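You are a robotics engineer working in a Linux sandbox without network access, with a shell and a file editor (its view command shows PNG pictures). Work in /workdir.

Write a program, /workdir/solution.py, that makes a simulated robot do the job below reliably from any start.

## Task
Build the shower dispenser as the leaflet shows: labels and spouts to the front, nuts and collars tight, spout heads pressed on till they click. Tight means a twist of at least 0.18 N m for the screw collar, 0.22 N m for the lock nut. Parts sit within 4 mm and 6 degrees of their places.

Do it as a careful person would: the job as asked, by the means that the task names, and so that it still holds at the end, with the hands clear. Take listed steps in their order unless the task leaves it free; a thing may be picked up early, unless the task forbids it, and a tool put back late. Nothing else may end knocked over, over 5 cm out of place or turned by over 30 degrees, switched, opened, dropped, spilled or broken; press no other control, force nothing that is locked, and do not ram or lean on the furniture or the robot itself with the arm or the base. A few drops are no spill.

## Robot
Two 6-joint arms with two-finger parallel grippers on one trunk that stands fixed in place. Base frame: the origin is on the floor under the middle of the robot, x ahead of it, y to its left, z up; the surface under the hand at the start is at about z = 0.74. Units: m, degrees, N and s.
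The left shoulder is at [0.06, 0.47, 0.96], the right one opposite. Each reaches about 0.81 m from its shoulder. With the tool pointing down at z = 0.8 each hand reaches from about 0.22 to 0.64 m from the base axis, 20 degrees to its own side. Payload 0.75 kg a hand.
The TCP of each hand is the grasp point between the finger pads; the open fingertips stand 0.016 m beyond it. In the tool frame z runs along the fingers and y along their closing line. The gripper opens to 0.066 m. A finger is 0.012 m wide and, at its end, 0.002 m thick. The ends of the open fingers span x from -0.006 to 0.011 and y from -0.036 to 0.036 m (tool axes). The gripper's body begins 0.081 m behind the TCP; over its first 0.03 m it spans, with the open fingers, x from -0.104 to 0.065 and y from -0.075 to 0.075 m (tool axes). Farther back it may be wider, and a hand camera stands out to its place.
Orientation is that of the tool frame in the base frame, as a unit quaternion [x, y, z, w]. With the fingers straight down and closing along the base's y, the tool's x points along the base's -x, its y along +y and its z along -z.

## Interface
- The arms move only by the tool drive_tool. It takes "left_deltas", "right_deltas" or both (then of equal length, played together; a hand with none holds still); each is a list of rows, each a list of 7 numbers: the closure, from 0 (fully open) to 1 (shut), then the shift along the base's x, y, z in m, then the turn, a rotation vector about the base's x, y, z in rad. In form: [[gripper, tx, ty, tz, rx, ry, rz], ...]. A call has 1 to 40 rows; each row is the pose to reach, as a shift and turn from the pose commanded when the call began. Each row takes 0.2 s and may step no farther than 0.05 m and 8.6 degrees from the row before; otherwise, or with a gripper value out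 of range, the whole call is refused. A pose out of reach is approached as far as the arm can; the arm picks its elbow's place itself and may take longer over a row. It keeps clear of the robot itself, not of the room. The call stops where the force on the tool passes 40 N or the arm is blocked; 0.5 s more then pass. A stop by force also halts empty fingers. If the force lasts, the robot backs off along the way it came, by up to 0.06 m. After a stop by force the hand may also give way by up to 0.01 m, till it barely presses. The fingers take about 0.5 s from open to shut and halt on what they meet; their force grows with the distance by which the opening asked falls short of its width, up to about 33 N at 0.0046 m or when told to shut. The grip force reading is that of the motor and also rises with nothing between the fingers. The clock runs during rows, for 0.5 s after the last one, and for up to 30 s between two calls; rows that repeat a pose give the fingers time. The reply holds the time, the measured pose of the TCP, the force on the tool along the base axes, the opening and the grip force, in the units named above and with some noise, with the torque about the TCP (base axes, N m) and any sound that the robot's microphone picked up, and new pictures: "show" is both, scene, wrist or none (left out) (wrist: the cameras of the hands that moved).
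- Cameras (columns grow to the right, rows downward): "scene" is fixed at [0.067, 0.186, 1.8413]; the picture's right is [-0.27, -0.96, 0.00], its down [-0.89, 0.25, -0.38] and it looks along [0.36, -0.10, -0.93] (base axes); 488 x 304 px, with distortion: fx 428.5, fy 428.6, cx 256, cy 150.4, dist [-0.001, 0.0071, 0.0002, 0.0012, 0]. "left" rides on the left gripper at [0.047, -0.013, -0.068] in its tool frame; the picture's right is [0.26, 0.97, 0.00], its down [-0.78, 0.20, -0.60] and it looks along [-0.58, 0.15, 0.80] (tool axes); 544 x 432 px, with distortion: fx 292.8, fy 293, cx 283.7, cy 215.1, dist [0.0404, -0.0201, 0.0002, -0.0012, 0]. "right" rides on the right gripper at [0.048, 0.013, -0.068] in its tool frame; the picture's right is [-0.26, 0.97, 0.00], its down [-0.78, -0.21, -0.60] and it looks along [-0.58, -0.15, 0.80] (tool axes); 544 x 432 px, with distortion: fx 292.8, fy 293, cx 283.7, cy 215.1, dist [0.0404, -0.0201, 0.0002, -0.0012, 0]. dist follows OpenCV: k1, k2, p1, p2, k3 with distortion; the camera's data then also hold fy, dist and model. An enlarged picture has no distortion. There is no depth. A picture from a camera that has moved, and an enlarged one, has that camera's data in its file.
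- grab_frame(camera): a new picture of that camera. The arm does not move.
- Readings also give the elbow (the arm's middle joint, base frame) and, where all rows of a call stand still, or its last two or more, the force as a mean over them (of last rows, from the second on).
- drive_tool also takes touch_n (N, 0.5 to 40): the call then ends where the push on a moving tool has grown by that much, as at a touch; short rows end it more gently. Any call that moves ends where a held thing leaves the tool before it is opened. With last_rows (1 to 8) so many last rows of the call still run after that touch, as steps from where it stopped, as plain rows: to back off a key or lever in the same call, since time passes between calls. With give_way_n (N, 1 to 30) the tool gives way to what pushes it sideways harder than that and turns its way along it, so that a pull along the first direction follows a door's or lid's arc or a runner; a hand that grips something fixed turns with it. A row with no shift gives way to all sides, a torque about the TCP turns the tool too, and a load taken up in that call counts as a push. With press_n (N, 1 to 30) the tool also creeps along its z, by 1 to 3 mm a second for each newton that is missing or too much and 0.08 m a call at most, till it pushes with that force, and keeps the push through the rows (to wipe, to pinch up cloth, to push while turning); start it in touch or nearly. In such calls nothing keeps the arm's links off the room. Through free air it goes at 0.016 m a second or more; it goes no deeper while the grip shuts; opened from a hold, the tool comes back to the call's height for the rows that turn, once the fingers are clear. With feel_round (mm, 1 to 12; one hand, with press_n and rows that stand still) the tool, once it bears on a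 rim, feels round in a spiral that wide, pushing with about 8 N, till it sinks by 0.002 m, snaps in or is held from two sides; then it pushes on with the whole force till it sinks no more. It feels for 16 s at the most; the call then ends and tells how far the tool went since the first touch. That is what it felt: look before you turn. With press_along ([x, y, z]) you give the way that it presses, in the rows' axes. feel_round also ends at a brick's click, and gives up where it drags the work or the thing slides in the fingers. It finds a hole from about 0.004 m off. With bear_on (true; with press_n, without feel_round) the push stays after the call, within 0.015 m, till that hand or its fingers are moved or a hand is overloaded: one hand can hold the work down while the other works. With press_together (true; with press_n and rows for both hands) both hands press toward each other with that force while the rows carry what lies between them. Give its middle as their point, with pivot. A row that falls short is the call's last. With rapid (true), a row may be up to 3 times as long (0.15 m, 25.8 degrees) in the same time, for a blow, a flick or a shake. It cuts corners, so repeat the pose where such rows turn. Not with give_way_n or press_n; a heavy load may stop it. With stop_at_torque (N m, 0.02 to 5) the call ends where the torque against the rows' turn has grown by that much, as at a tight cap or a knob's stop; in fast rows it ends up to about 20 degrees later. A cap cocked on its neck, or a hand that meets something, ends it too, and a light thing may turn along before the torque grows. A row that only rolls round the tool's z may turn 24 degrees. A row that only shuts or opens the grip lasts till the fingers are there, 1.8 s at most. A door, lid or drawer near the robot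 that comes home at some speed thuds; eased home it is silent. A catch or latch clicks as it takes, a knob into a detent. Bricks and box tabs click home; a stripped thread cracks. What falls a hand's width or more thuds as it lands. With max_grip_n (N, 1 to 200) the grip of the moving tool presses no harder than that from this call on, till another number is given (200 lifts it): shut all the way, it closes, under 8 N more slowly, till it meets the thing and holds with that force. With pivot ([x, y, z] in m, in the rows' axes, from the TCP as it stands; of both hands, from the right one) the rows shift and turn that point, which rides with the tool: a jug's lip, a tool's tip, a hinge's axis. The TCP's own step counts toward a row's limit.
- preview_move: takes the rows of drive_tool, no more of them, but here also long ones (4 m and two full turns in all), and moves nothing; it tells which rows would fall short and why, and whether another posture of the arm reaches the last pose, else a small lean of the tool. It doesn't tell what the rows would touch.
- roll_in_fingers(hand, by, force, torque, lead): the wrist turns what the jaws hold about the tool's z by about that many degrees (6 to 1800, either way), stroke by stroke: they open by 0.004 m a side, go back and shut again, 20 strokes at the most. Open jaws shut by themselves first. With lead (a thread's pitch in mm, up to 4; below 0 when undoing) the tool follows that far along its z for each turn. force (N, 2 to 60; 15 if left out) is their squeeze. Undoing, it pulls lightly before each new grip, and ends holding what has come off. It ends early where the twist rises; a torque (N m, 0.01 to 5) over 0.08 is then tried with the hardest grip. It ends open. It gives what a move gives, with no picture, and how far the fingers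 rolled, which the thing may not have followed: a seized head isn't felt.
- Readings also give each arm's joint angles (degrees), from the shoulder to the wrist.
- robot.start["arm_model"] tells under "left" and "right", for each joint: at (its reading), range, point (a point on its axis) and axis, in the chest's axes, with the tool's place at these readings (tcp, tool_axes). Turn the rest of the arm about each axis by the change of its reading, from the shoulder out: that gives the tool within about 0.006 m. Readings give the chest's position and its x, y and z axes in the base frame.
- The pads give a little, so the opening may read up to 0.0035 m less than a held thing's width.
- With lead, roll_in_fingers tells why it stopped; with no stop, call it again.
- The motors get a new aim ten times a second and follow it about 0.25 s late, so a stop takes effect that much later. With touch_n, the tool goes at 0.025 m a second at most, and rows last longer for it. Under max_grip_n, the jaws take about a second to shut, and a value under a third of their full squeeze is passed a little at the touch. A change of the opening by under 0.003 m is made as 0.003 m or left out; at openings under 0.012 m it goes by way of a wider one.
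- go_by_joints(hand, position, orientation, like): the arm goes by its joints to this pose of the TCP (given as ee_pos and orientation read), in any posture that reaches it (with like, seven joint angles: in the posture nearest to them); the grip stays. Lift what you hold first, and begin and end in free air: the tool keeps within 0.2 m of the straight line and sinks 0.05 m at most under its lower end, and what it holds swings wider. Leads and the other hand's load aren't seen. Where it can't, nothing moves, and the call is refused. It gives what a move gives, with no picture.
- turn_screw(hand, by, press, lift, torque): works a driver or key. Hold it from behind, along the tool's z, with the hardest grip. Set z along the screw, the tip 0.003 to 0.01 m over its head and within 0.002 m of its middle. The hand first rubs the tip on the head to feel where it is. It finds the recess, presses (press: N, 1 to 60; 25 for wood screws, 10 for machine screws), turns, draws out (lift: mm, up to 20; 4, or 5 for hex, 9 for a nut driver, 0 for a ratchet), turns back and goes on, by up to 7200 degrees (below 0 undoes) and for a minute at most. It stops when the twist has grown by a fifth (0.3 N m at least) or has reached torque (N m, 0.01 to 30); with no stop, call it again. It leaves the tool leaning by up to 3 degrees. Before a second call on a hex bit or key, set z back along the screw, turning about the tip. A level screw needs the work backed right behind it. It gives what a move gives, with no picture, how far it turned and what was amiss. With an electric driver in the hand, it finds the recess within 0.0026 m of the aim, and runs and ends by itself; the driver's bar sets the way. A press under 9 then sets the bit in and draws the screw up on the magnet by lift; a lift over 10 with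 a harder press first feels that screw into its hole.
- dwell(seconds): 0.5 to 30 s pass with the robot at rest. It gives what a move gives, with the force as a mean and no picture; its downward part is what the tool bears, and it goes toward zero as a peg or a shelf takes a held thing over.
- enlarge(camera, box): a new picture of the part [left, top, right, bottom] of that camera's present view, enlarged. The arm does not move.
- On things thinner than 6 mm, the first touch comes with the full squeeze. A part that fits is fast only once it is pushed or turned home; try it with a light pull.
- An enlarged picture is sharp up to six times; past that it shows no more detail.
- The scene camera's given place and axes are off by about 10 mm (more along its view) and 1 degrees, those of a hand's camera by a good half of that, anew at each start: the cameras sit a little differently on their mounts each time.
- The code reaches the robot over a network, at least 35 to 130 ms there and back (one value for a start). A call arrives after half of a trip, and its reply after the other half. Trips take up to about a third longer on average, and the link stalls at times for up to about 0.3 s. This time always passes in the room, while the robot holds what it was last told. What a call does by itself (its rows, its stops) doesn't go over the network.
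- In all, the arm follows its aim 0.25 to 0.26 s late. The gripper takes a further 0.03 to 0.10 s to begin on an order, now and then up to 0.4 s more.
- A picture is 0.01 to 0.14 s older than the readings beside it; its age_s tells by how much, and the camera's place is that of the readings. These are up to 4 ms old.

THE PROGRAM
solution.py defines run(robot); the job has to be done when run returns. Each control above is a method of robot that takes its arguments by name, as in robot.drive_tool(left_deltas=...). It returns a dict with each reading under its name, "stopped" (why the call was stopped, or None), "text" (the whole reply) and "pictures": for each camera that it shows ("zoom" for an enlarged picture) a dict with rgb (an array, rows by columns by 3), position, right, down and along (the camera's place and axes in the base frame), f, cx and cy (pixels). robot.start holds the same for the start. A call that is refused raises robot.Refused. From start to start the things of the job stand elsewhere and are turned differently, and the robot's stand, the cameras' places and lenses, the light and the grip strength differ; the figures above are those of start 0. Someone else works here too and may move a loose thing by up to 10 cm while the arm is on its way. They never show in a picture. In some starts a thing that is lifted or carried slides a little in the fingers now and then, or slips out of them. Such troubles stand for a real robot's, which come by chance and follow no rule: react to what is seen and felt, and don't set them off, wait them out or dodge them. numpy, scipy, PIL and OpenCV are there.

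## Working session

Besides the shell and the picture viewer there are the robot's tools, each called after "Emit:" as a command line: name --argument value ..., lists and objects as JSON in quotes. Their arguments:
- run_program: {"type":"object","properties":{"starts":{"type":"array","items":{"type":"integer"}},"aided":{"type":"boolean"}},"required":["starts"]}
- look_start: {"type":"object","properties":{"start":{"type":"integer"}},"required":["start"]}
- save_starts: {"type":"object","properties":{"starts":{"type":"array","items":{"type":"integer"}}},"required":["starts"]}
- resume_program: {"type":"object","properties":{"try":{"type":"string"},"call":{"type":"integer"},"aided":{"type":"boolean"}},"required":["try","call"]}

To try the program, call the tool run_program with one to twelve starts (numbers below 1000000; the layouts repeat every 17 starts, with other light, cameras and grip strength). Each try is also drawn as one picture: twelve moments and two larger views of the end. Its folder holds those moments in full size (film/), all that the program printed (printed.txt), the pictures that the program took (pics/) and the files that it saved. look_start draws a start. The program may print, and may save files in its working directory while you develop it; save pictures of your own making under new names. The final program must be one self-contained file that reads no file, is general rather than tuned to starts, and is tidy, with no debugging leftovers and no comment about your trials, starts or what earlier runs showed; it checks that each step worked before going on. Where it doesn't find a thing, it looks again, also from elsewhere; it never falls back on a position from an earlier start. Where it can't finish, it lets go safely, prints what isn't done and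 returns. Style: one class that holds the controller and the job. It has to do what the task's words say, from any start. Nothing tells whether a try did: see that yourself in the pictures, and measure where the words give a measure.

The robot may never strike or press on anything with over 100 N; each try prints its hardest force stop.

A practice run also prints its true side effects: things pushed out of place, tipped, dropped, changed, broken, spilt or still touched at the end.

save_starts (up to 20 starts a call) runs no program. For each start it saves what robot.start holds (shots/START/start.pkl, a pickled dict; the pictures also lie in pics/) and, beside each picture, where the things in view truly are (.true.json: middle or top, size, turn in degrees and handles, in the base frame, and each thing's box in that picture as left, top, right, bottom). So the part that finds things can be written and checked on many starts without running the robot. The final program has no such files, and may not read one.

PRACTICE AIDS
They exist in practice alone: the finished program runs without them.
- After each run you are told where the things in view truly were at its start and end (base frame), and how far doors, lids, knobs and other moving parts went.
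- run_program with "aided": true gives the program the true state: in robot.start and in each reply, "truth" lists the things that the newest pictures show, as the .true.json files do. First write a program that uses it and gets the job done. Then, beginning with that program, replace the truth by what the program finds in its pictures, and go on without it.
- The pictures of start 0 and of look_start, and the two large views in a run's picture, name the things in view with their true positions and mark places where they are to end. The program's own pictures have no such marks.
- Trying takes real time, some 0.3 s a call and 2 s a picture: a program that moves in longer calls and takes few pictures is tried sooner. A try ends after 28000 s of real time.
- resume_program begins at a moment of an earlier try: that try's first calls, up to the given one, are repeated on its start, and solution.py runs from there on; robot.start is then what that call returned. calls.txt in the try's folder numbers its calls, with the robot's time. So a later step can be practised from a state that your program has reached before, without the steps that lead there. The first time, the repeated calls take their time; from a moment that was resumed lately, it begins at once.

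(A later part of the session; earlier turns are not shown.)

```bash
cd /workdir && cat src/g_find.py src/h_ctrl.py
```

```text
# ---------------------------------------------------------------- finding things on the table

CELL = 2 * MM


def level_grid(middle, half, cell):
    """The places of a grid on the table: rows run along x, columns along y."""
    axes = [centre + np.arange(-round(size / cell), round(size / cell) + 1) * cell for centre, size in zip(middle, half)]
    return np.stack(np.meshgrid(*axes, indexing="ij"), -1)


WHOLE_TABLE = level_grid((0.51, 0), (0.34, 0.7), CELL)


def from_above(view, grid, height, blur=0.7):
    """The picture's colours laid on a level grid, and where the picture shows that grid."""
    pixels = pixels_of(view, np.concatenate([grid, np.full_like(grid[..., :1], height)], -1))
    return colours(view, pixels, blur), shows(view, pixels)


def rough_base(view):
    """The score and pose of the best match for the base's dark outline."""
    cell = 3 * MM
    grid = level_grid((0.48, 0), (0.33, 0.55), cell)
    picture, seen = from_above(view, grid, TABLE + 0.01)
    if seen.sum() < 500:
        return 0.0, None
    grey = picture.mean(2)
    dark = np.clip((0.7 - grey / np.percentile(grey[seen], 65)) / 0.2, 0, 1)
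    votes = np.where(seen, 2 * dark - 1, 0).astype(np.float32)
    around = level_grid((0, 0), (0.2, 0.2), cell) / MM
    matches = []
    for yaw in np.arange(-24, 25, 3) * DEG:
        x, y = np.moveaxis(around @ turn_z(yaw)[:2, :2], -1, 0)
        inside = (abs(x + 37) < 74) & (abs(y) < 151)
        beside = ~inside & (x > -127) & (x < 37) & (abs(y) < 170)
        scores = cv2.filter2D(votes, -1, inside / inside.sum() - 0.6 * beside / beside.sum(), borderType=0)
        matches.append((float(scores.max()), *grid.reshape(-1, 2)[scores.argmax()], yaw))
    score, x, y, yaw = max(matches)
    return score, flat(x, y, yaw)


def shadows(things, grid, height, eye):
    """Where on a level grid the things stand, or hide it from the eye."""
    mask = np.zeros(grid.shape[:2], np.uint8)
    for corners in (apply(one.pose, hull) for one in things for hull in one.shape.hulls):
        if corners[:, 2].max() > max(height - 8 * MM, TABLE + 1 * MM):
            stretch = (eye[2] - height) / (eye[2] - np.clip(corners[:, 2:], height, eye[2] - 0.02))
            cells = (eye[:2] + (corners[:, :2] - eye[:2]) * stretch - grid[0, 0]) / CELL
            cv2.fillConvexPoly(mask, cv2.convexHull(np.round(cells[:, ::-1]).astype(np.int32)), 1)
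    return mask > 0


def tints_of(view, rgb):
    return np.log((rgb + 6) / (view.white + 6))


def fuse_level(views, things, grid, height):
    """Edge directions (as doubled angles), tints and coverage at one height, from all views together."""
    total = np.zeros(grid.shape[:2], np.float32)
    edges, tints = total.astype(np.complex64), np.dstack([total] * 3)
    for view in views:
        eye = view.camera[:3, 3]
        weight = np.minimum(0.3 * (eye[2] - height) / ((eye[2] - height) ** 2 + ((grid - eye[:2]) ** 2).sum(2)), 1) ** 4
        rows, columns = (np.flatnonzero(weight.max(axis) > 0.03) for axis in (1, 0))
        if min(len(rows), len(columns)) < 3 or eye[2] < height + 0.03:
            continue
        part = np.s_[rows[0]:rows[-1] + 1, columns[0]:columns[-1] + 1]
        picture, seen = from_above(view, grid[part], height)
        weight = weight[part] * cv2.erode(np.uint8(seen & ~shadows(things, grid[part], height, eye)), None)
        picture = tints_of(view, picture)
        slope = ((cv2.Scharr(picture, -1, 0, 1) + 1j * cv2.Scharr(picture, -1, 1, 0)) ** 2).mean(2)
        edges[part] += weight * slope / (abs(slope) + 0.64)
        tints[part] += weight[..., None] * picture
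        total[part] += weight
    return edges / (total + 0.02), tints / (total[..., None] + 1e-6), total / (total + 0.02)


def likeness(tints, tint):
    """From 0 to 1; the brightness may differ more than the hue."""
    miss = tints - tint
    return np.exp(-miss.mean(-1) ** 2 / 0.18 - miss.var(-1) / 0.025)


def summed_at(field, points, gains):
    """For each place of a grid, the weighted sum of a field at these offsets from it."""
    cells = np.round(points[:, :2] / CELL).astype(int)
    pad, total = abs(cells).max(), np.zeros(field.shape, np.float32)
    padded = np.pad(field.astype(np.float32), pad)
    for (row, column), gain in zip(cells + pad, gains):
        total = cv2.scaleAdd(padded[row:row + total.shape[0], column:column + total.shape[1]], gain, total)
    return total


def likely_poses(views, things, grid, sort, stance, count):
    """The best scores and poses of a part in this stance, by its level edges and its tints."""
    points, ways = visible_edges(sort.shape, stance, UP)
    points, ways = apply(stance, points), ways @ stance[:3, :3].T
    level = np.flatnonzero(abs(unit(ways)[:, 2]) < 0.1)
    level = level[::1 + len(level) // 130]
    points, angles = points[level], np.arctan2(ways[level, 1], ways[level, 0])
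    layers, patches = [], []
    for step in set(np.round(points[:, 2] / (3 * MM))):
        own = np.round(points[:, 2] / (3 * MM)) == step
        edges = fuse_level(views, things, grid, TABLE + points[own, 2].mean())[0]
        layers += [(cv2.GaussianBlur(part, (0, 0), 0.6), own, wave) for part, wave in ((edges.real, np.cos), (edges.imag, np.sin))]
    for tint, spots in sort.patches:
        spots = apply(stance, spots)
        _, tints, cover = fuse_level(views, things, grid, TABLE + spots[:, 2].mean())
        shade = [min(0, np.median(np.r_[row[seen], 0])) for row, seen in zip(tints.mean(2), cover > 0.5)]
        shade = np.where(grid[:, 0, 0] < 0.26, shade, 0)[:, None, None]
        patches.append((np.maximum(likeness(tints, tint), likeness(tints - shade, tint)) * cover, spots))
    best, yaws = np.zeros(grid.shape[:2]), np.zeros(grid.shape[:2])
    for yaw in np.arange(-sort.period / 2 * DEG, sort.period / 2 * DEG, 2 * CELL / np.hypot(*points[:, :2].T).max()):
        score = sum(summed_at(field, points[own] @ turn_z(yaw).T, -wave(2 * (angles[own] + yaw)) / len(points))
                    for field, own, wave in layers)
        for field, spots in patches:
            score *= summed_at(field, spots @ turn_z(yaw).T, np.full(len(spots), 1 / len(spots))) ** (0.5 / len(patches))
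        yaws[score > best] = yaw
        best = np.maximum(best, score)
    found = []
    for _ in range(count):
        cell = np.unravel_index(best.argmax(), best.shape)
        found.append((best[cell], flat(*grid[cell], yaws[cell]) @ stance))
        best[np.linalg.norm(grid - grid[cell], axis=2) < 0.024] = 0
    return found


def best_views(views, things, part, count):
    """The views that show most of a part, and from nearest."""
    def worth(view):
        points, eye = apply(part.pose, part.shape.points[::3]), view.camera[:3, 3]
        seen = shows(view, pixels_of(view, points)) & ~hidden_among(things, points, eye)
        return seen.mean() / norm(points.mean(0) - eye) ** 2

    return sorted(views, key=worth, reverse=True)[:count]


def hidden_among(things, points, eye):
    backs = [(one.shape, inverse(one.pose)) for one in things]
    return np.any([hidden_by(shape, apply(back, points), apply(back, eye)) for shape, back in backs], 0)


def label_signs(view, things, flask):
    """What a picture says for (above zero) or against each face of a flask being paler where the label goes."""
    eye, signs = view.camera[:3, 3], np.zeros(4)
    hue = flask.sort.patches[0][0] - flask.sort.patches[0][0].mean()
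    spots = np.array([[(-24.5, y, z) for y in range(-12, 13, 4) for z in heights]
                      for heights in (range(59, 88, 7), range(30, 47, 4))]) * MM
    for face in range(4):
        pose = flask.pose @ frame(axes=turn_z(face * np.pi / 2))
        points = apply(pose, spots)
        slant, pixels = unit(points[0, 0] - eye) @ pose[:3, 0], pixels_of(view, points)
        clear = shows(view, pixels[0]) & ~hidden_among(things, points[0], eye)
        if slant > 0.2 and min(clear.sum(), shows(view, pixels[1]).sum()) > 8:
            strength = tints_of(view, colours(view, pixels)) @ hue / (hue @ hue)
            upper, lower = np.median(strength[0][clear]), np.percentile(strength[1][shows(view, pixels[1])], 65)
            weight = slant * clear.mean() * np.clip(2 * lower - 0.6, 0, 1)
            signs[face] = weight * np.clip((lower - upper - 0.35) / 0.2, -1, 1)
    return signs
# ---------------------------------------------------------------- the controller and the job

class DispenserJob:
    """Drives the two arms, keeps track of where things are, and builds the dispenser.

    A step that does not work out raises RuntimeError.
    """

    def __init__(self, robot):
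        self.robot = robot
        self.reply, self.joints = None, {}
        self.loads = {hand: None for hand in HANDS}
        self.note(robot.start)
        self.aims = {hand: self.joints[hand] - slackness(hand, self.joints[hand])[0] for hand in HANDS}
        self.learning = {hand: 1.0 for hand in HANDS}
        self.closures = {hand: 0.0 for hand in HANDS}
        self.errors = {hand: np.zeros(len(ERROR_SPREAD)) for hand in HANDS}
        self.mounts = {}
        for hand in HANDS:
            picture = robot.start["pictures"][hand]
            camera = frame(picture["position"], np.c_[picture["right"], picture["down"], picture["along"]])
            self.mounts[hand] = inverse(forward(hand, self.joints[hand])) @ camera
        self.base = None
        self.sightings, self.whites, self.slots, self.steps = [], {}, [], []
        self.platform = thing("platform", PLATFORM, flat(0, 0))
        self.things = [thing("table", TABLE_TOP, flat(0, 0)), self.platform]
        self.unknown = [thing("anything on the table", TABLE_LOAD, flat(0, 0))]
        self.random = np.random.default_rng(0)

    # ------------------------------------------------------------ where the hands are

    def note(self, reply):
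        if "left_ee_pos" in reply:
            self.reply = reply
            heard = reply.get("heard") or ""
            self.joints = {hand: read_joints(reply, hand) for hand in HANDS}
            for hand, load in self.loads.items():
                if load:
                    load.part.pose = self.tool(hand) @ load.hold
                    load.part.clicked = "snap" in heard or load.part.clicked and "pop" not in heard
        return reply

    def true_joints(self, hand, joints):
        return joints + joint_errors(hand, joints, self.errors[hand])

    def tool(self, hand, joints=None):
        """The tool's true pose at these readings."""
        return forward(hand, self.true_joints(hand, self.joints[hand] if joints is None else joints))

    def opening(self, hand):
        return self.reply[hand + "_gripper_width"]

    def mount(self, hand):
        return self.mounts[hand] @ nudge(self.errors[hand][12:])

    def joints_for(self, hand, pose, like=None):
        """The readings at which the tool truly has this pose; None if it is out of reach."""
        joints = backward(hand, pose, like)
        if joints is None:
            return None
        joints = joints - joint_errors(hand, joints, self.errors[hand])
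        return joints if within_limits(joints) else None

    # ------------------------------------------------------------ moving

    def aims_along(self, hand, path, lead):
        """Aims, a row apart, that lead the joints along a path, each ahead of its joint by the friction's play."""
        aims, last = [self.aims[hand]], self.joints[hand]
        for joints in path:
            sag, play = slackness(hand, joints)
            way, rest = np.where(abs(lead) > 0.2 * DEG, lead, joints - last), joints - sag + lead
            moved = abs(way) > 0.04 * DEG
            aim = np.where(moved, rest + np.sign(way) * play, np.clip(aims[-1], rest - play, rest + play))
            last = np.where(moved, joints, last)
            aims += joint_path(hand, aims[-1], aim, 0.042)
        return aims

    def drive(self, paths, free=True, lead=0.0, **options):
        """Follow paths of joint readings; free says that the hands end up touching nothing."""
        aims = {hand: self.aims_along(hand, path, lead) for hand, path in paths.items()}
        length = max(len(each) for each in aims.values())
        for first in range(0, length - 1, 40):
            for hand, each in aims.items():
                poses = [forward(hand, aim) for aim in (each + each[-1:] * (length - len(each)))[first:first + 41]]
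                options[hand + "_deltas"] = [
                    [self.closures[hand], *(pose - poses[0])[:3, 3].tolist(), *rotvec(pose @ inverse(poses[0])).tolist()]
                    for pose in poses[1:]]
            try:
                reply = self.note(self.robot.drive_tool(**options))
            except self.robot.Refused as refusal:
                raise RuntimeError("a move was refused: %s" % refusal)
            if reply["stopped"]:
                break
        for hand, path in paths.items():
            sag, play = slackness(hand, self.joints[hand])
            aim = aims[hand][-1] + free * self.learning[hand] * (self.joints[hand] - path[-1])
            self.learning[hand] = 1.0 if reply["stopped"] else LEARNING if free else self.learning[hand]
            play = 0 if reply["stopped"] else play + 0.5 * DEG if free else np.pi
            self.aims[hand] = np.clip(aim, self.joints[hand] - sag - play, self.joints[hand] - sag + play)
        return reply

    def swing(self, goals, **options):
        """Move one or both hands by their joints to these readings."""
        count = max(len(joint_path(hand, self.joints[hand], goal)) for hand, goal in goals.items())
        return self.drive({hand: joint_path(hand, self.joints[hand], goal, count=count) + [goal]
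                           for hand, goal in goals.items()}, **options)

    def set_fingers(self, openings, **options):
        for hand, opening in openings.items():
            self.closures[hand] = float(np.clip(1 - opening / FULL_OPENING, 0, 1))
        return self.drive({hand: [self.joints[hand]] * 3 for hand in openings}, free=False, **options)

    # ------------------------------------------------------------ looking

    def look(self, hand, box=None):
        """A picture from this hand's camera, or an enlarged part of it."""
        if box is None:
            picture = self.note(self.robot.grab_frame(camera=hand))["pictures"][hand]
        else:
            picture = self.robot.enlarge(camera=hand, box=[int(side) for side in box])["pictures"]["zoom"]
        return self.locate_view(make_view(picture, hand, self.joints[hand], self.opening(hand)))

    def locate_view(self, view):
        view.camera = self.tool(view.hand, view.joints) @ self.mount(view.hand)
        view.white = self.whites.get(view.hand)
        mask_fingers(view, self.mounts[view.hand])
        return view

    def viewpoint(self, hand, point, axes, distance, slope=(-0.02, -0.42)):
        """The pose with these axes from which the camera shows a point at this distance and slope."""
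        spot = apply(self.mount(hand), unit(np.r_[slope, 1.0]) * distance)
        return frame(point - axes @ spot, axes)

    def lookouts(self, spot, hands, side, count):
        """Some hands with readings from which they see a spot; those that see it most nearly from a side come first."""
        goals = []
        for _ in range(4000):
            hand = hands[self.random.integers(len(hands))]
            heading = np.arctan2(*(spot - shoulder_of(hand))[1::-1])
            yaw, lean, toward = self.random.uniform((-110, 0, -50), (110, 50, 50)) * DEG
            axes = tool_axes(heading + yaw, lean, heading + toward)
            pose = self.viewpoint(hand, spot, axes, self.random.uniform(0.2, 0.42))
            goal, eye = self.joints_for(hand, pose), (pose @ self.mount(hand))[:3, 3]
            if goal is None or goal[2] < 28 * DEG or pose[2, 3] > 1.12 or self.room(hand, goal) < 0.02:
                continue
            if not hidden_among(self.things, (spot + 0.04 * unit(eye - spot))[None], eye)[0]:
                goals.append((unit(eye - spot) @ side, hand, goal))
            if len(goals) == count:
                break
        return [goal[1:] for goal in sorted(goals, key=lambda goal: -goal[0])]

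    def peer(self, spot, hands=HANDS, side=UP, choice=60):
        """A picture of a spot from the best of a choice of free places."""
        for hand, goal in itertools.chain.from_iterable(self.lookouts(spot, hands, side, choice)[:2] for _ in range(3)):
            try:
                self.park(other_hand(hand))
                self.travel(hand, goal)
                return self.look(hand)
            except RuntimeError as trouble:
                print("Looking from elsewhere: %s." % trouble)
        raise RuntimeError("there is no place to look from")

    # ------------------------------------------------------------ calibration

    def sight_base(self, view, spread, guess=None):
        """Fit the base in a picture; a good fit is kept for the calibration."""
        guess = self.base if guess is None else guess
        eye = view.camera[:3, 3]
        fit = fit_edges([(view, lambda values: visible_edges(BASE, guess @ nudge(values), eye),
                          lambda values: inverse(view.camera) @ guess @ nudge(values))], spread, 200)
        if fit.share < 0.45 or fit.count < 250:
            return None
        seen = inverse(view.camera) @ guess @ nudge(fit.values)
        covariance = 30 * np.linalg.inv(fit.information) + np.diag(np.r_[[0.2 * MM] * 3, [0.05 * DEG] * 3] ** 2)
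        pose = view.camera @ seen
        slopes = np.kron(np.eye(2), pose[:3, :3].T) @ jacobian(view.hand, view.joints, pose[:3, 3])
        covariance += slopes @ slopes.T * (0.1 * DEG) ** 2
        self.sightings.append(SimpleNamespace(hand=view.hand, joints=view.joints, seen=seen,
                                              weights=np.linalg.cholesky(np.linalg.inv(covariance)).T))
        return pose

    def calibrate(self):
        """Find the base's place and the arms' errors that explain all sightings of the base."""
        size = len(ERROR_SPREAD)
        prior = np.r_[np.zeros(3), np.tile(ERROR_SPREAD ** -2.0, 2)]
        for _ in range(6):
            information = np.diag(prior + 1e-6)
            push = -prior * np.r_[np.zeros(3), self.errors["left"], self.errors["right"]]
            for sighting in self.sightings:
                hand, joints = sighting.hand, sighting.joints
                pose = self.tool(hand, joints) @ self.mount(hand) @ sighting.seen
                local = np.kron(np.eye(2), pose[:3, :3].T)
                by_joint = local @ jacobian(hand, joints + self.errors[hand][:6], pose[:3, 3])
                slopes = np.zeros((6, len(prior)))
                slopes[:, :3] = -local[:, [0, 1, 5]]
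                first = 3 + size * HANDS.index(hand)
                slopes[:, first:first + size] = np.c_[by_joint, by_joint * weight_torques(hand, joints),
                                                      carry_over(inverse(sighting.seen))]
                slopes, miss = sighting.weights @ slopes, sighting.weights @ gap(pose, self.base)
                trust = (1 + miss @ miss / 25) ** -0.5
                information += trust * slopes.T @ slopes
                push += trust * miss @ slopes
            step = np.linalg.solve(information, push)
            self.base = flat(*(self.base[:2, 3] + step[:2]), yaw_of(self.base) + step[2])
            for hand, change in zip(HANDS, step[3:].reshape(2, size)):
                self.errors[hand] = self.errors[hand] + change

    def find_mounts(self):
        """Find where the cameras truly sit on the grippers."""
        self.swing({hand: self.joints_for(hand, frame((0.5, SIDE[hand] * 0.5, 1.08), tool_axes())) for hand in HANDS})
        views = []
        for opening in (0.034, 0.05, FULL_OPENING):
            self.set_fingers({hand: opening for hand in HANDS})
            views += [self.look(hand) for hand in HANDS]
        for hand in HANDS:
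            self.mounts[hand], _ = find_mount([view for view in views if view.hand == hand], self.mounts[hand])

    def park_joints(self, hand):
        return self.joints_for(hand, frame((0.3, SIDE[hand] * 0.47, 1.08), tool_axes()))

    def first_sight(self, hand):
        """Look for the base from above the table's middle until a picture shows it well."""
        side = SIDE[hand]
        wide = np.r_[8 * MM, 8 * MM, 12 * MM, 2.5 * DEG, 2.5 * DEG, 2 * DEG]
        spots = [(0.45, 0.0), (0.45, 0.1 * side), (0.5, -0.08 * side), (0.4, 0.2 * side), (0.55, 0.1 * side)]
        if self.base is not None:
            spots.insert(0, apply(self.base, (-0.035, 0, 0))[:2])
        for _ in range(8):
            spot = np.r_[spots.pop(0), TABLE]
            spots.append(spot[:2] + (0.02, 0.03 * side))
            poses = [self.viewpoint(hand, spot, tool_axes(-side * 12 * DEG, lean * DEG, -side * 60 * DEG), 0.38)
                     for lean in range(0, 60, 5)]
            goals = [self.joints_for(hand, pose) for pose in poses]
            self.swing({hand: next(goal for goal in goals if goal is not None and goal[2] > 30 * DEG)})
            view = self.look(hand)
            score, guess = rough_base(view)
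            if score < 0.5:
                continue
            pose = self.sight_base(view, wide, guess) if score > 1.0 else None
            if pose is not None:
                self.base = flat(*pose[:2, 3], yaw_of(pose)) if self.base is None else self.base
                self.calibrate()
                return
            spots.insert(0, apply(guess, (-0.035, 0, 0))[:2])
        raise RuntimeError("the dispenser's base was not found")

    def study_base(self, hand):
        """Look at the base from many postures and learn the arm's errors from it; gives the pictures."""
        views = []
        for _ in range(45):
            view = self.peer(apply(self.base, (-0.03, self.random.uniform(-0.05, 0.1) * SIDE[hand], 0.02)), [hand], choice=1)
            if self.sight_base(view, np.r_[[4 * MM] * 3, [1 * DEG] * 3]) is not None:
                views.append(view)
                self.calibrate()
            if len(views) == 18:
                return views
        raise RuntimeError("the %s camera does not see the base well enough" % hand)

    def get_ready(self):
        """Learn the cameras' mounts, the arms' errors and the base's place; gives pictures taken on the way."""
        self.find_mounts()
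        views = []
        for hand in HANDS:
            self.first_sight(hand)
            self.unknown[1:] = [thing("anything behind the base", BACKDROP, self.base @ frame((0.07, 0, 0), turn_y(30 * DEG)))]
            views += self.study_base(hand)[::2]
            self.park(hand)
        self.things.append(thing("base", BASE, self.base))
        return [self.locate_view(view) for view in views]
```

```bash
cd /workdir && cat src/i_move.py
```

```text
    # ------------------------------------------------------------ finding a way

    def obstacles(self, hand):
        load = self.loads[hand]
        return [one for one in self.things + self.unknown if not load or one is not load.part]

    def room(self, hand, joints):
        """The least room that the arm and its load have at these readings."""
        load = self.loads[hand]
        balls = arm_balls(hand, self.true_joints(hand, joints), load.width if load else self.opening(hand))
        if load:
            outline = shape_balls(load.part.shape, self.tool(hand, joints) @ load.hold)
            balls = np.r_[balls, outline, (outline - (PLATFORM_DOUBT, 0, 0, 0))[outline[:, 0] < 0.21]]
        return clearances(balls, self.obstacles(hand)).min()

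    def stretch(self, hand, start, end):
        """Readings from start to end; a load stays upright on the way. None where that cannot be."""
        if not self.loads[hand]:
            return joint_path(hand, start, end)
        first, last = self.tool(hand, start), self.tool(hand, end)
        wrists = [apply(pose, (0, 0, -TOOL_LENGTH)) for pose in (first, last)]
        yaw = yaw_of(last @ inverse(first))
        rest = rotvec(turn_z(-yaw) @ (last @ inverse(first))[:3, :3])
        for swing in (yaw, yaw - np.sign(yaw) * 2 * np.pi):
            count = 1 + int(max(norm(wrists[1] - wrists[0]) + 0.15 * abs(swing), 0.3 * (abs(swing) + norm(rest))) / 0.028)
            path = [start]
            for share in np.arange(1, count + 1) / count:
                axes = turn_z(share * swing) @ turn(share * rest) @ first[:3, :3]
                wrist = wrists[0] + share * (wrists[1] - wrists[0])
                joints = self.joints_for(hand, frame(wrist + TOOL_LENGTH * axes[:, 2], axes), path[-1])
                if joints is None or abs(joints - path[-1]).max() > 20 * DEG:
                    break
                path.append(joints)
            if len(path) > count and abs(path[-1] - end).max() < 2 * DEG:
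                return path[1:-1] + [end]
        return None

    def lifted(self, hand, joints, height, aside=(0, 0, 0), yaw=0.0):
        """The readings with the tool raised to a height, drawn toward the shoulder where it must be."""
        pose = self.tool(hand, joints)
        pose = frame(pose[:3, 3] + aside + max(0.0, height - pose[2, 3]) * UP, turn_z(yaw) @ pose[:3, :3])
        inward = unit((shoulder_of(hand) - pose[:3, 3]) * (1, 1, 0))
        for pull in np.arange(0, 0.2, 0.01):
            found = self.joints_for(hand, shifted(pose, pull * inward), joints)
            if found is not None and found[2] > 24 * DEG:
                return found
        return None

    def route(self, hand, start, goal, margins=(0.02, 0.012, 0.006), tries=150):
        """A path of readings that keeps clear of everything, by the first margin that it can; None if there is none."""
        ends = [(self.tool(hand, joints), self.room(hand, joints)) for joints in (start, goal)]

        def is_clear(joints, margin):
            pose = self.tool(hand, joints)
            aways = [(norm((pose - end)[:3, 3]) + 0.05 * norm((pose - end)[:3, :3]), room) for end, room in ends]
            return self.room(hand, joints) > min([margin] + [room - 2 * MM + 6 * margin * away for away, room in aways])

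        def detours():
            yield []
            for height in np.arange(min(end[2, 3] for end, _ in ends) + 0.04, 1.16, 0.04):
                yield [self.lifted(hand, joints, height) for joints in (start, goal)]
            for _ in range(tries):
                height, aside = self.random.uniform(0.9, 1.2), self.random.normal(0, (0.07, 0.1, 0))
                middle = self.lifted(hand, (start, goal)[self.random.integers(2)], height, aside, self.random.normal())
                raised = [self.lifted(hand, joints, self.random.uniform(height - 0.15, height)) for joints in (start, goal)]
                if self.random.random() < 0.4:
                    back = unit(self.random.normal(-ends[0][0][:3, 2], self.random.uniform(0, 1.5)))
                    raised[0] = self.joints_for(hand, shifted(ends[0][0], self.random.uniform(0.03, 0.12) * back), start)
                yield [raised[0], middle, raised[1]]

        for margin, stops in ((margin, stops) for margin in margins for stops in detours()):
            if any(stop is None for stop in stops) or not all(is_clear(stop, margin) for stop in stops):
                continue
            corners = [start] + stops + [goal]
            pieces = [self.stretch(hand, *pair) for pair in zip(corners, corners[1:])]
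            if None in pieces:
                continue
            path = [joints for piece in pieces for joints in piece + piece[-1:]]
            if all(is_clear(joints, margin) and is_clear((joints + before) / 2, margin)
                   for before, joints in zip([start] + path, path)):
                return path
        return None

    def travel(self, hand, goal):
        """Go round everything to a pose or to joint readings."""
        goal = self.joints_for(hand, goal) if goal.ndim == 2 else goal
        path = None if goal is None else self.route(hand, self.joints[hand], goal)
        if path is None:
            raise RuntimeError("no clear way for the %s arm" % hand)
        if self.drive({hand: path})["stopped"]:
            raise RuntimeError("the %s arm was stopped on its way" % hand)

    def line_to(self, hand, pose, step, start=None):
        """Readings along a straight line to a pose."""
        joints = self.joints[hand] if start is None else start
        first = self.tool(hand, joints)
        move = gap(first, pose)
        count, path = 1 + int(max(norm(move[:3]), 0.3 * norm(move[3:])) / step), []
        for share in np.arange(1, count + 1) / count:
            joints = self.joints_for(hand, first @ nudge(share * move), joints)
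            if joints is None:
                raise RuntimeError("out of the %s arm's reach" % hand)
            path.append(joints)
        return path

    def glide(self, hand, pose, step=0.015, **options):
        path = self.line_to(hand, pose, step)
        return self.drive({hand: path + path[-1:]}, **options)

    def steady(self, hand, pose, point, tolerance, tries=4):
        """Go to a pose again until a point of the tool stands over its place within the tolerance."""
        for _ in range(tries):
            miss = apply(self.tool(hand), point) - apply(pose, point)
            if norm(miss * (1, 1, 0.6)) < tolerance:
                break
            self.glide(hand, pose)

    def park(self, hand):
        if abs(self.joints[hand] - self.park_joints(hand)).max() > 5 * DEG:
            self.travel(hand, self.park_joints(hand))

    # ------------------------------------------------------------ choosing grasps

    def grasp_options(self, part, place, slack, keys=None, quick=False):
        """The cost, the best azimuth and the opening of every grasp that a hand can make on the part at this place."""
        sort, options = part.sort, {}
        near = [one for one in self.things + self.unknown if one is not part and is_near(one, place.pose)]
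        near.append(thing(part.name, part.shape, place.pose))
        for hand, (index, way) in itertools.product(HANDS, enumerate(sort.grips)):
            for lean, azimuth in itertools.product(way.leans, way.azimuths):
                key = (hand, index, lean, azimuth % sort.period)
                if keys is not None and key not in keys or quick and azimuth % 45:
                    continue
                pose = place.pose @ grasp_pose(way, azimuth, lean)
                cost, bound = way.cost + (lean / 45) ** 2, options.get(key, (np.inf,))[0]
                steps = []
                for shift in ((place.depth + HOVER) * UP, 0, -0.03 * pose[:3, 2], -STAND_OFF * pose[:3, 2])[:4 - 3 * quick]:
                    steps.append(self.joints_for(hand, shifted(pose, shift), steps[0] if steps else None))
                    cost += strain(steps[-1]) / (1 if quick else 3)
                    if cost >= bound:
                        break
                for joints in steps:
                    if not quick and cost < bound:
                        balls = arm_balls(hand, self.true_joints(hand, joints), gape(way, slack))
                        cost += crowding(balls, near) / 2
                        if pose[0, 3] < 0.34:
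                            aimed = arm_balls(hand, joints - slackness(hand, joints)[0], gape(way, slack))
                            cost += crowding(aimed, [self.platform]) / 4
                if cost < bound:
                    options[key] = (cost, azimuth, gape(way, slack))
        return options

    def table_rests(self, part):
        """Free places on the table where a part can be set down for another grasp."""
        others = [one for one in self.things if one is not part and one.name != "table"]
        rests = []
        for _ in range(1500):
            x, y = self.base[:2, 3] + self.random.uniform((-0.22, -0.42), (0.1, 0.42))
            pose = flat(x, y, self.random.uniform(-np.pi, np.pi))
            if x > 0.22 and clearances(shape_balls(part.shape, pose), others).min() > 0.02:
                rests.append(berth(pose))
        return rests[:160]

    def has_way(self, leg):
        """Whether the part can be carried as the leg plans it."""
        hand, way = leg.hand, leg.way
        ends = [shifted(place.pose @ grasp_pose(way, azimuth, leg.lean), (place.depth + HOVER) * UP)
                for place, azimuth in ((leg.part, leg.azimuth), (leg.place, leg.end_azimuth))]
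        ends = [self.joints_for(hand, pose) for pose in ends]
        self.loads[hand] = SimpleNamespace(part=leg.part, width=way.width, hold=inverse(grasp_pose(way, leg.azimuth, leg.lean)))
        path = all(end is not None for end in ends) and self.route(hand, *ends, (0.012,), 15)
        self.loads[hand] = None
        return bool(path)

    def plan_leg(self, part, goal, rests=None):
        """The next carry that brings a part toward its goal: straight there, or to a rest on the way.

        Its cost is endless where there is none.
        """
        def legs_between(starts, ends, place):
            return [SimpleNamespace(cost=starts[key][0] + ends[key][0] + sum(likeness_of(key, old) for old in part.failures),
                                    key=key, part=part, hand=key[0], way=part.sort.grips[key[1]], lean=key[2],
                                    azimuth=starts[key][1], gape=starts[key][2], place=place, final=place is goal,
                                    end_azimuth=ends[key][1], span=ends[key][-1])
                    for key in starts if key in ends]

        def relays(rest, quick):
            options = self.grasp_options(part, rest, WIDE_SLACK, starts.keys() | ends.keys(), quick)
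            onward = min(cheapest(legs_between(options, ends, goal)).cost, 40 + 50 * norm((rest.pose - goal.pose)[:2, 3]))
            legs = legs_between(starts, options, rest)
            for leg in legs:
                leg.cost += RELAY_COST + onward
            return legs

        def first_with_way(legs):
            return next(filter(self.has_way, sorted(legs, key=lambda leg: leg.cost)[:10]), cheapest([]))

        screwed = part.sort.thread and goal.rise
        ends = self.stroke_options(part, goal) if screwed else self.grasp_options(part, goal, NARROW_SLACK)
        if screwed and is_started(part, goal):
            return cheapest(legs_between(ends, ends, goal))
        starts = self.grasp_options(part, part, WIDE_SLACK)
        for key, (cost, *rest) in self.grasp_options(part, part, NARROW_SLACK).items():
            starts.setdefault(key, (cost + 2, *rest))
        direct = first_with_way(legs_between(starts, ends, goal))
        if not starts or not ends or direct.cost < RELAY_COST + 2:
            return direct
        rests = sorted(self.table_rests(part) if rests is None else rests, key=lambda rest: cheapest(relays(rest, True)).cost)
        return cheapest([direct, first_with_way([leg for rest in rests[:12] for leg in relays(rest, False)])])
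```

```bash
cd /workdir && cat src/j_work.py
```

```text
    # ------------------------------------------------------------ following parts in pictures

    def fit_thing(self, views, one, spread, about=None, guesses=60):
        """Fit a thing's edges; it may shift and turn about a frame, by default its own, with this spread."""
        about = one.pose if about is None else about
        inner = inverse(about) @ one.pose
        others = [(other.shape, other.pose) for other in self.things
                  if other is not one and other.name != "table"
                  and norm((other.pose - one.pose)[:2, 3]) < 0.3]

        def pose(values):
            return about @ nudge(values) @ inner

        fit = fit_edges([(view, lambda values, view=view: visible_edges(one.shape, pose(values), view.camera[:3, 3], others),
                          lambda values, view=view: inverse(view.camera) @ pose(values)) for view in views],
                        spread, guesses)
        fit.pose = pose(fit.values)
        return fit

    def see_resting(self, view, part, spread=4 * MM, rise=0.7 * MM):
        """Note the pose of a part that stands upright about where it is thought to be."""
        turns = 0.01 * DEG if part.sort.period < 90 else spread / (0.01 + part.shape.high[1])
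        fit = self.fit_thing([view], part, [spread, spread, rise, 0.2 * DEG, 0.2 * DEG, turns])
        if fit.share < 0.3:
            raise RuntimeError("the %s is not where it was" % part.name)
        part.pose = flat(*fit.pose[:2, 3], yaw_of(fit.pose), fit.pose[2, 3])

    def holds(self, hand):
        load = self.loads[hand]
        return bool(load) and self.opening(hand) > least_width(load.way)

    def fit_load(self, view, load):
        """The best fit of a held part; it is taken to have slid only where that fits clearly better."""
        part, known = load.part, load.part.pose

        def fit_from(drop, lean, shift, tilt):
            about = shifted(known @ load.spot, -drop * MM * UP) @ frame(axes=turn_y(lean * DEG))
            part.pose = about @ inverse(load.spot)
            turns = tilt if load.way.is_round else 0.4
            return self.fit_thing([view], part, [shift * MM, 0.3 * MM, shift * MM, 0.25 * DEG, tilt * DEG, turns * DEG], about, 100)

        fit, slid = fit_from(0, 0, 0.7, 0.8), fit_from(0, 0, 3.5, 4)
        near = max(fit.share, slid.share)
        if near < max(0.45, 0.85 * load.share):
            is_big = norm(part.shape.high - part.shape.low) > 0.08
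            drops, leans = ((0, 5, 10, 15), range(-12, 13, 6)) if is_big else ((0, 3), range(-36, 37, 9))
            far = max((fit_from(drop, lean, 2.5, 3) for drop in drops for lean in leans), key=lambda each: each.share)
            slid = far if far.share > near + 0.12 else slid
        part.pose = known
        return slid if slid.share > fit.share + 0.06 else fit

    def see_load(self, hand):
        """Look how the part sits in the fingers."""
        load = self.loads[hand]
        if not self.holds(hand):
            raise RuntimeError("the %s slipped out" % load.part.name)
        play = gap(load.spot, load.grasp @ load.hold @ load.spot) * (1, 0, 1, 0, 1, load.way.is_round)
        load.hold = inverse(load.grasp) @ load.spot @ nudge(play) @ inverse(load.spot)
        fit = self.fit_load(self.look(hand), load)
        if fit.share > 0.3:
            load.part.pose, load.hold, load.share = fit.pose, inverse(self.tool(hand)) @ fit.pose, fit.share

    # ------------------------------------------------------------ picking and placing

    def reach_for(self, leg):
        """Bring the open fingers round a part, looking at it on the way."""
        part, hand, grasp = leg.part, leg.hand, grasp_pose(leg.way, leg.azimuth, leg.lean)
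        if part.shape.high[1] > 0.05:
            self.see_resting(self.peer(part.pose[:3, 3], [hand]), part)
        self.set_fingers({hand: leg.gape}, max_grip_n=200)
        self.travel(hand, part.pose @ grasp @ frame((0, 0, -STAND_OFF)))
        self.see_resting(self.look(hand), part)
        self.glide(hand, part.pose @ grasp @ frame((0, 0, -0.028)))
        self.see_resting(self.look(hand), part, 2 * MM)
        self.glide(hand, part.pose @ grasp, 8 * MM)
        self.steady(hand, part.pose @ grasp, leg.way.pads, 1.2 * MM, 2)
        if gap(self.tool(hand), part.pose @ grasp)[2] > 4 * MM:
            raise RuntimeError("the fingers do not get round the %s" % part.name)

    def grasp(self, leg):
        part, hand, way = leg.part, leg.hand, leg.way
        self.reach_for(leg)
        self.set_fingers({hand: 0})
        if not least_width(way) < self.opening(hand) < way.width + 2.5 * MM:
            raise RuntimeError("the fingers missed the %s" % part.name)
        self.loads[hand] = SimpleNamespace(part=part, way=way, width=self.opening(hand), share=0.6,
                                           grasp=grasp_pose(way, leg.azimuth, leg.lean),
                                           hold=inverse(self.tool(hand)) @ part.pose,
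                                           spot=frame(axes=turn_z(leg.azimuth * DEG)) @ frame(way.point))

    def pick(self, leg):
        self.grasp(leg)
        self.glide(leg.hand, shifted(self.tool(leg.hand), (leg.part.depth + HOVER) * UP), 8 * MM)
        self.see_load(leg.hand)

    def tool_for(self, hand, pose, height=0.0):
        """The tool's pose that puts the load at a pose, or so far above it."""
        return shifted(pose, height * UP) @ inverse(self.loads[hand].hold)

    def lower(self, hand, pose):
        """Lower the load step by step till it is down or held up; gives its height over the pose."""
        part = self.loads[hand].part
        height = aim = (part.pose - pose)[2, 3]
        while height > 1.5 * MM and height - aim < 6.5 * MM:
            aim = min(max(height - 10 * MM, -3 * MM), aim - 2 * MM)
            stopped = self.glide(hand, self.tool_for(hand, pose, aim), 3 * MM, free=False)["stopped"]
            if stopped or not self.holds(hand):
                raise RuntimeError("the %s was stopped or slipped on its way down" % part.name)
            height = (part.pose - pose)[2, 3]
        return height

    def insert(self, hand, pose, depth, patience=18 * DEG):
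        """Bring the load from above into its place, trying in a spiral where it sticks; gives where it went in."""
        load, height = self.loads[hand], depth + 3 * MM
        for tap in itertools.chain(range(12), range(20)):
            self.see_load(hand)
            if tilt_of(load.grasp @ load.hold) > patience:
                break
            aside = turn_z(2.4 * tap) @ (0.65 * MM * np.sqrt(tap), 0, 0)
            tried = pose @ frame(aside, turn_z(0.3 * DEG * np.sin(tap)))
            above = self.tool_for(hand, tried, height)
            self.glide(hand, above, 6 * MM)
            self.steady(hand, above, load.hold[:3, 3], (1.2 if tap else 0.7) * MM, 3)
            stuck = self.lower(hand, tried)
            if stuck < min(3.5 * MM, 0.6 * depth or 1):
                return tried
            height = stuck + 5 * MM
            self.glide(hand, self.tool_for(hand, tried, height), 6 * MM, free=False)
        raise RuntimeError("the %s does not go into its place" % load.part.name)

    def let_go(self, hand, way):
        """Open the fingers and draw them back, or else up, as far as the arm reaches."""
        self.loads[hand] = None
        self.set_fingers({hand: gape(way, NARROW_SLACK)})
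        for length, step in ((0.03, 8 * MM), (STAND_OFF - 0.03, 0.015)):
            tool = self.tool(hand)
            for back in (-tool[:3, 2], unit(UP - tool[:3, 2]), UP, unit(shoulder_of(hand) - tool[:3, 3])):
                if self.joints_for(hand, shifted(tool, length * back), self.joints[hand]) is not None:
                    self.glide(hand, shifted(tool, length * back), step)
                    break

    def press_on(self, hand, pose):
        """Press the load down, harder and harder, until it clicks; then turn it to the pose."""
        part = self.loads[hand].part
        for force in range(7, 26, 3):
            if not part.clicked:
                goal = self.line_to(hand, self.tool_for(hand, pose), 1)[-1]
                lead = -force * jacobian(hand, goal, pose[:3, 3])[2] / STIFFNESS
                self.drive({hand: [goal] * 3}, free=False, lead=lead)
        if not part.clicked:
            raise RuntimeError("the %s does not click" % part.name)
        for _ in range(4):
            self.glide(hand, self.tool_for(hand, pose), 4 * MM, free=False)
            self.see_load(hand)
            if abs(gap(pose, part.pose)[5]) < 1 * DEG:
                break

    def carry(self, leg):
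        """Take a part to the leg's place, fasten it there if it is to be, and look how it sits."""
        part, hand, place = leg.part, leg.hand, leg.place
        pose = place.pose @ frame(axes=turn_z((leg.end_azimuth - leg.azimuth) * DEG))
        screwed = place.rise and part.sort.thread
        self.park(other_hand(hand))
        if screwed and is_started(part, place):
            part.pose = frame(part.pose[:3, 3], pose[:3, :3])
            self.reach_for(leg)
        elif place.rise and is_started(part, place):
            self.grasp(leg)
            self.see_load(hand)
        else:
            self.pick(leg)
            self.travel(hand, self.tool_for(hand, pose, place.depth + HOVER))
            entered = self.insert(hand, shifted(pose, place.rise * UP), place.depth - place.rise)
            pose = frame((pose[:3, 3] + entered[:3, 3] - place.rise * UP) / 2, pose[:3, :3])
        if screwed:
            self.screw_on(leg, frame(pose[:3, 3], place.pose[:3, :3]))
        elif place.rise:
            self.press_on(hand, pose)
        self.let_go(hand, leg.way)
        part.pose, part.depth = pose, place.depth
        self.see_resting(self.look(hand), part, 2 * MM, 1.5 * MM)
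```

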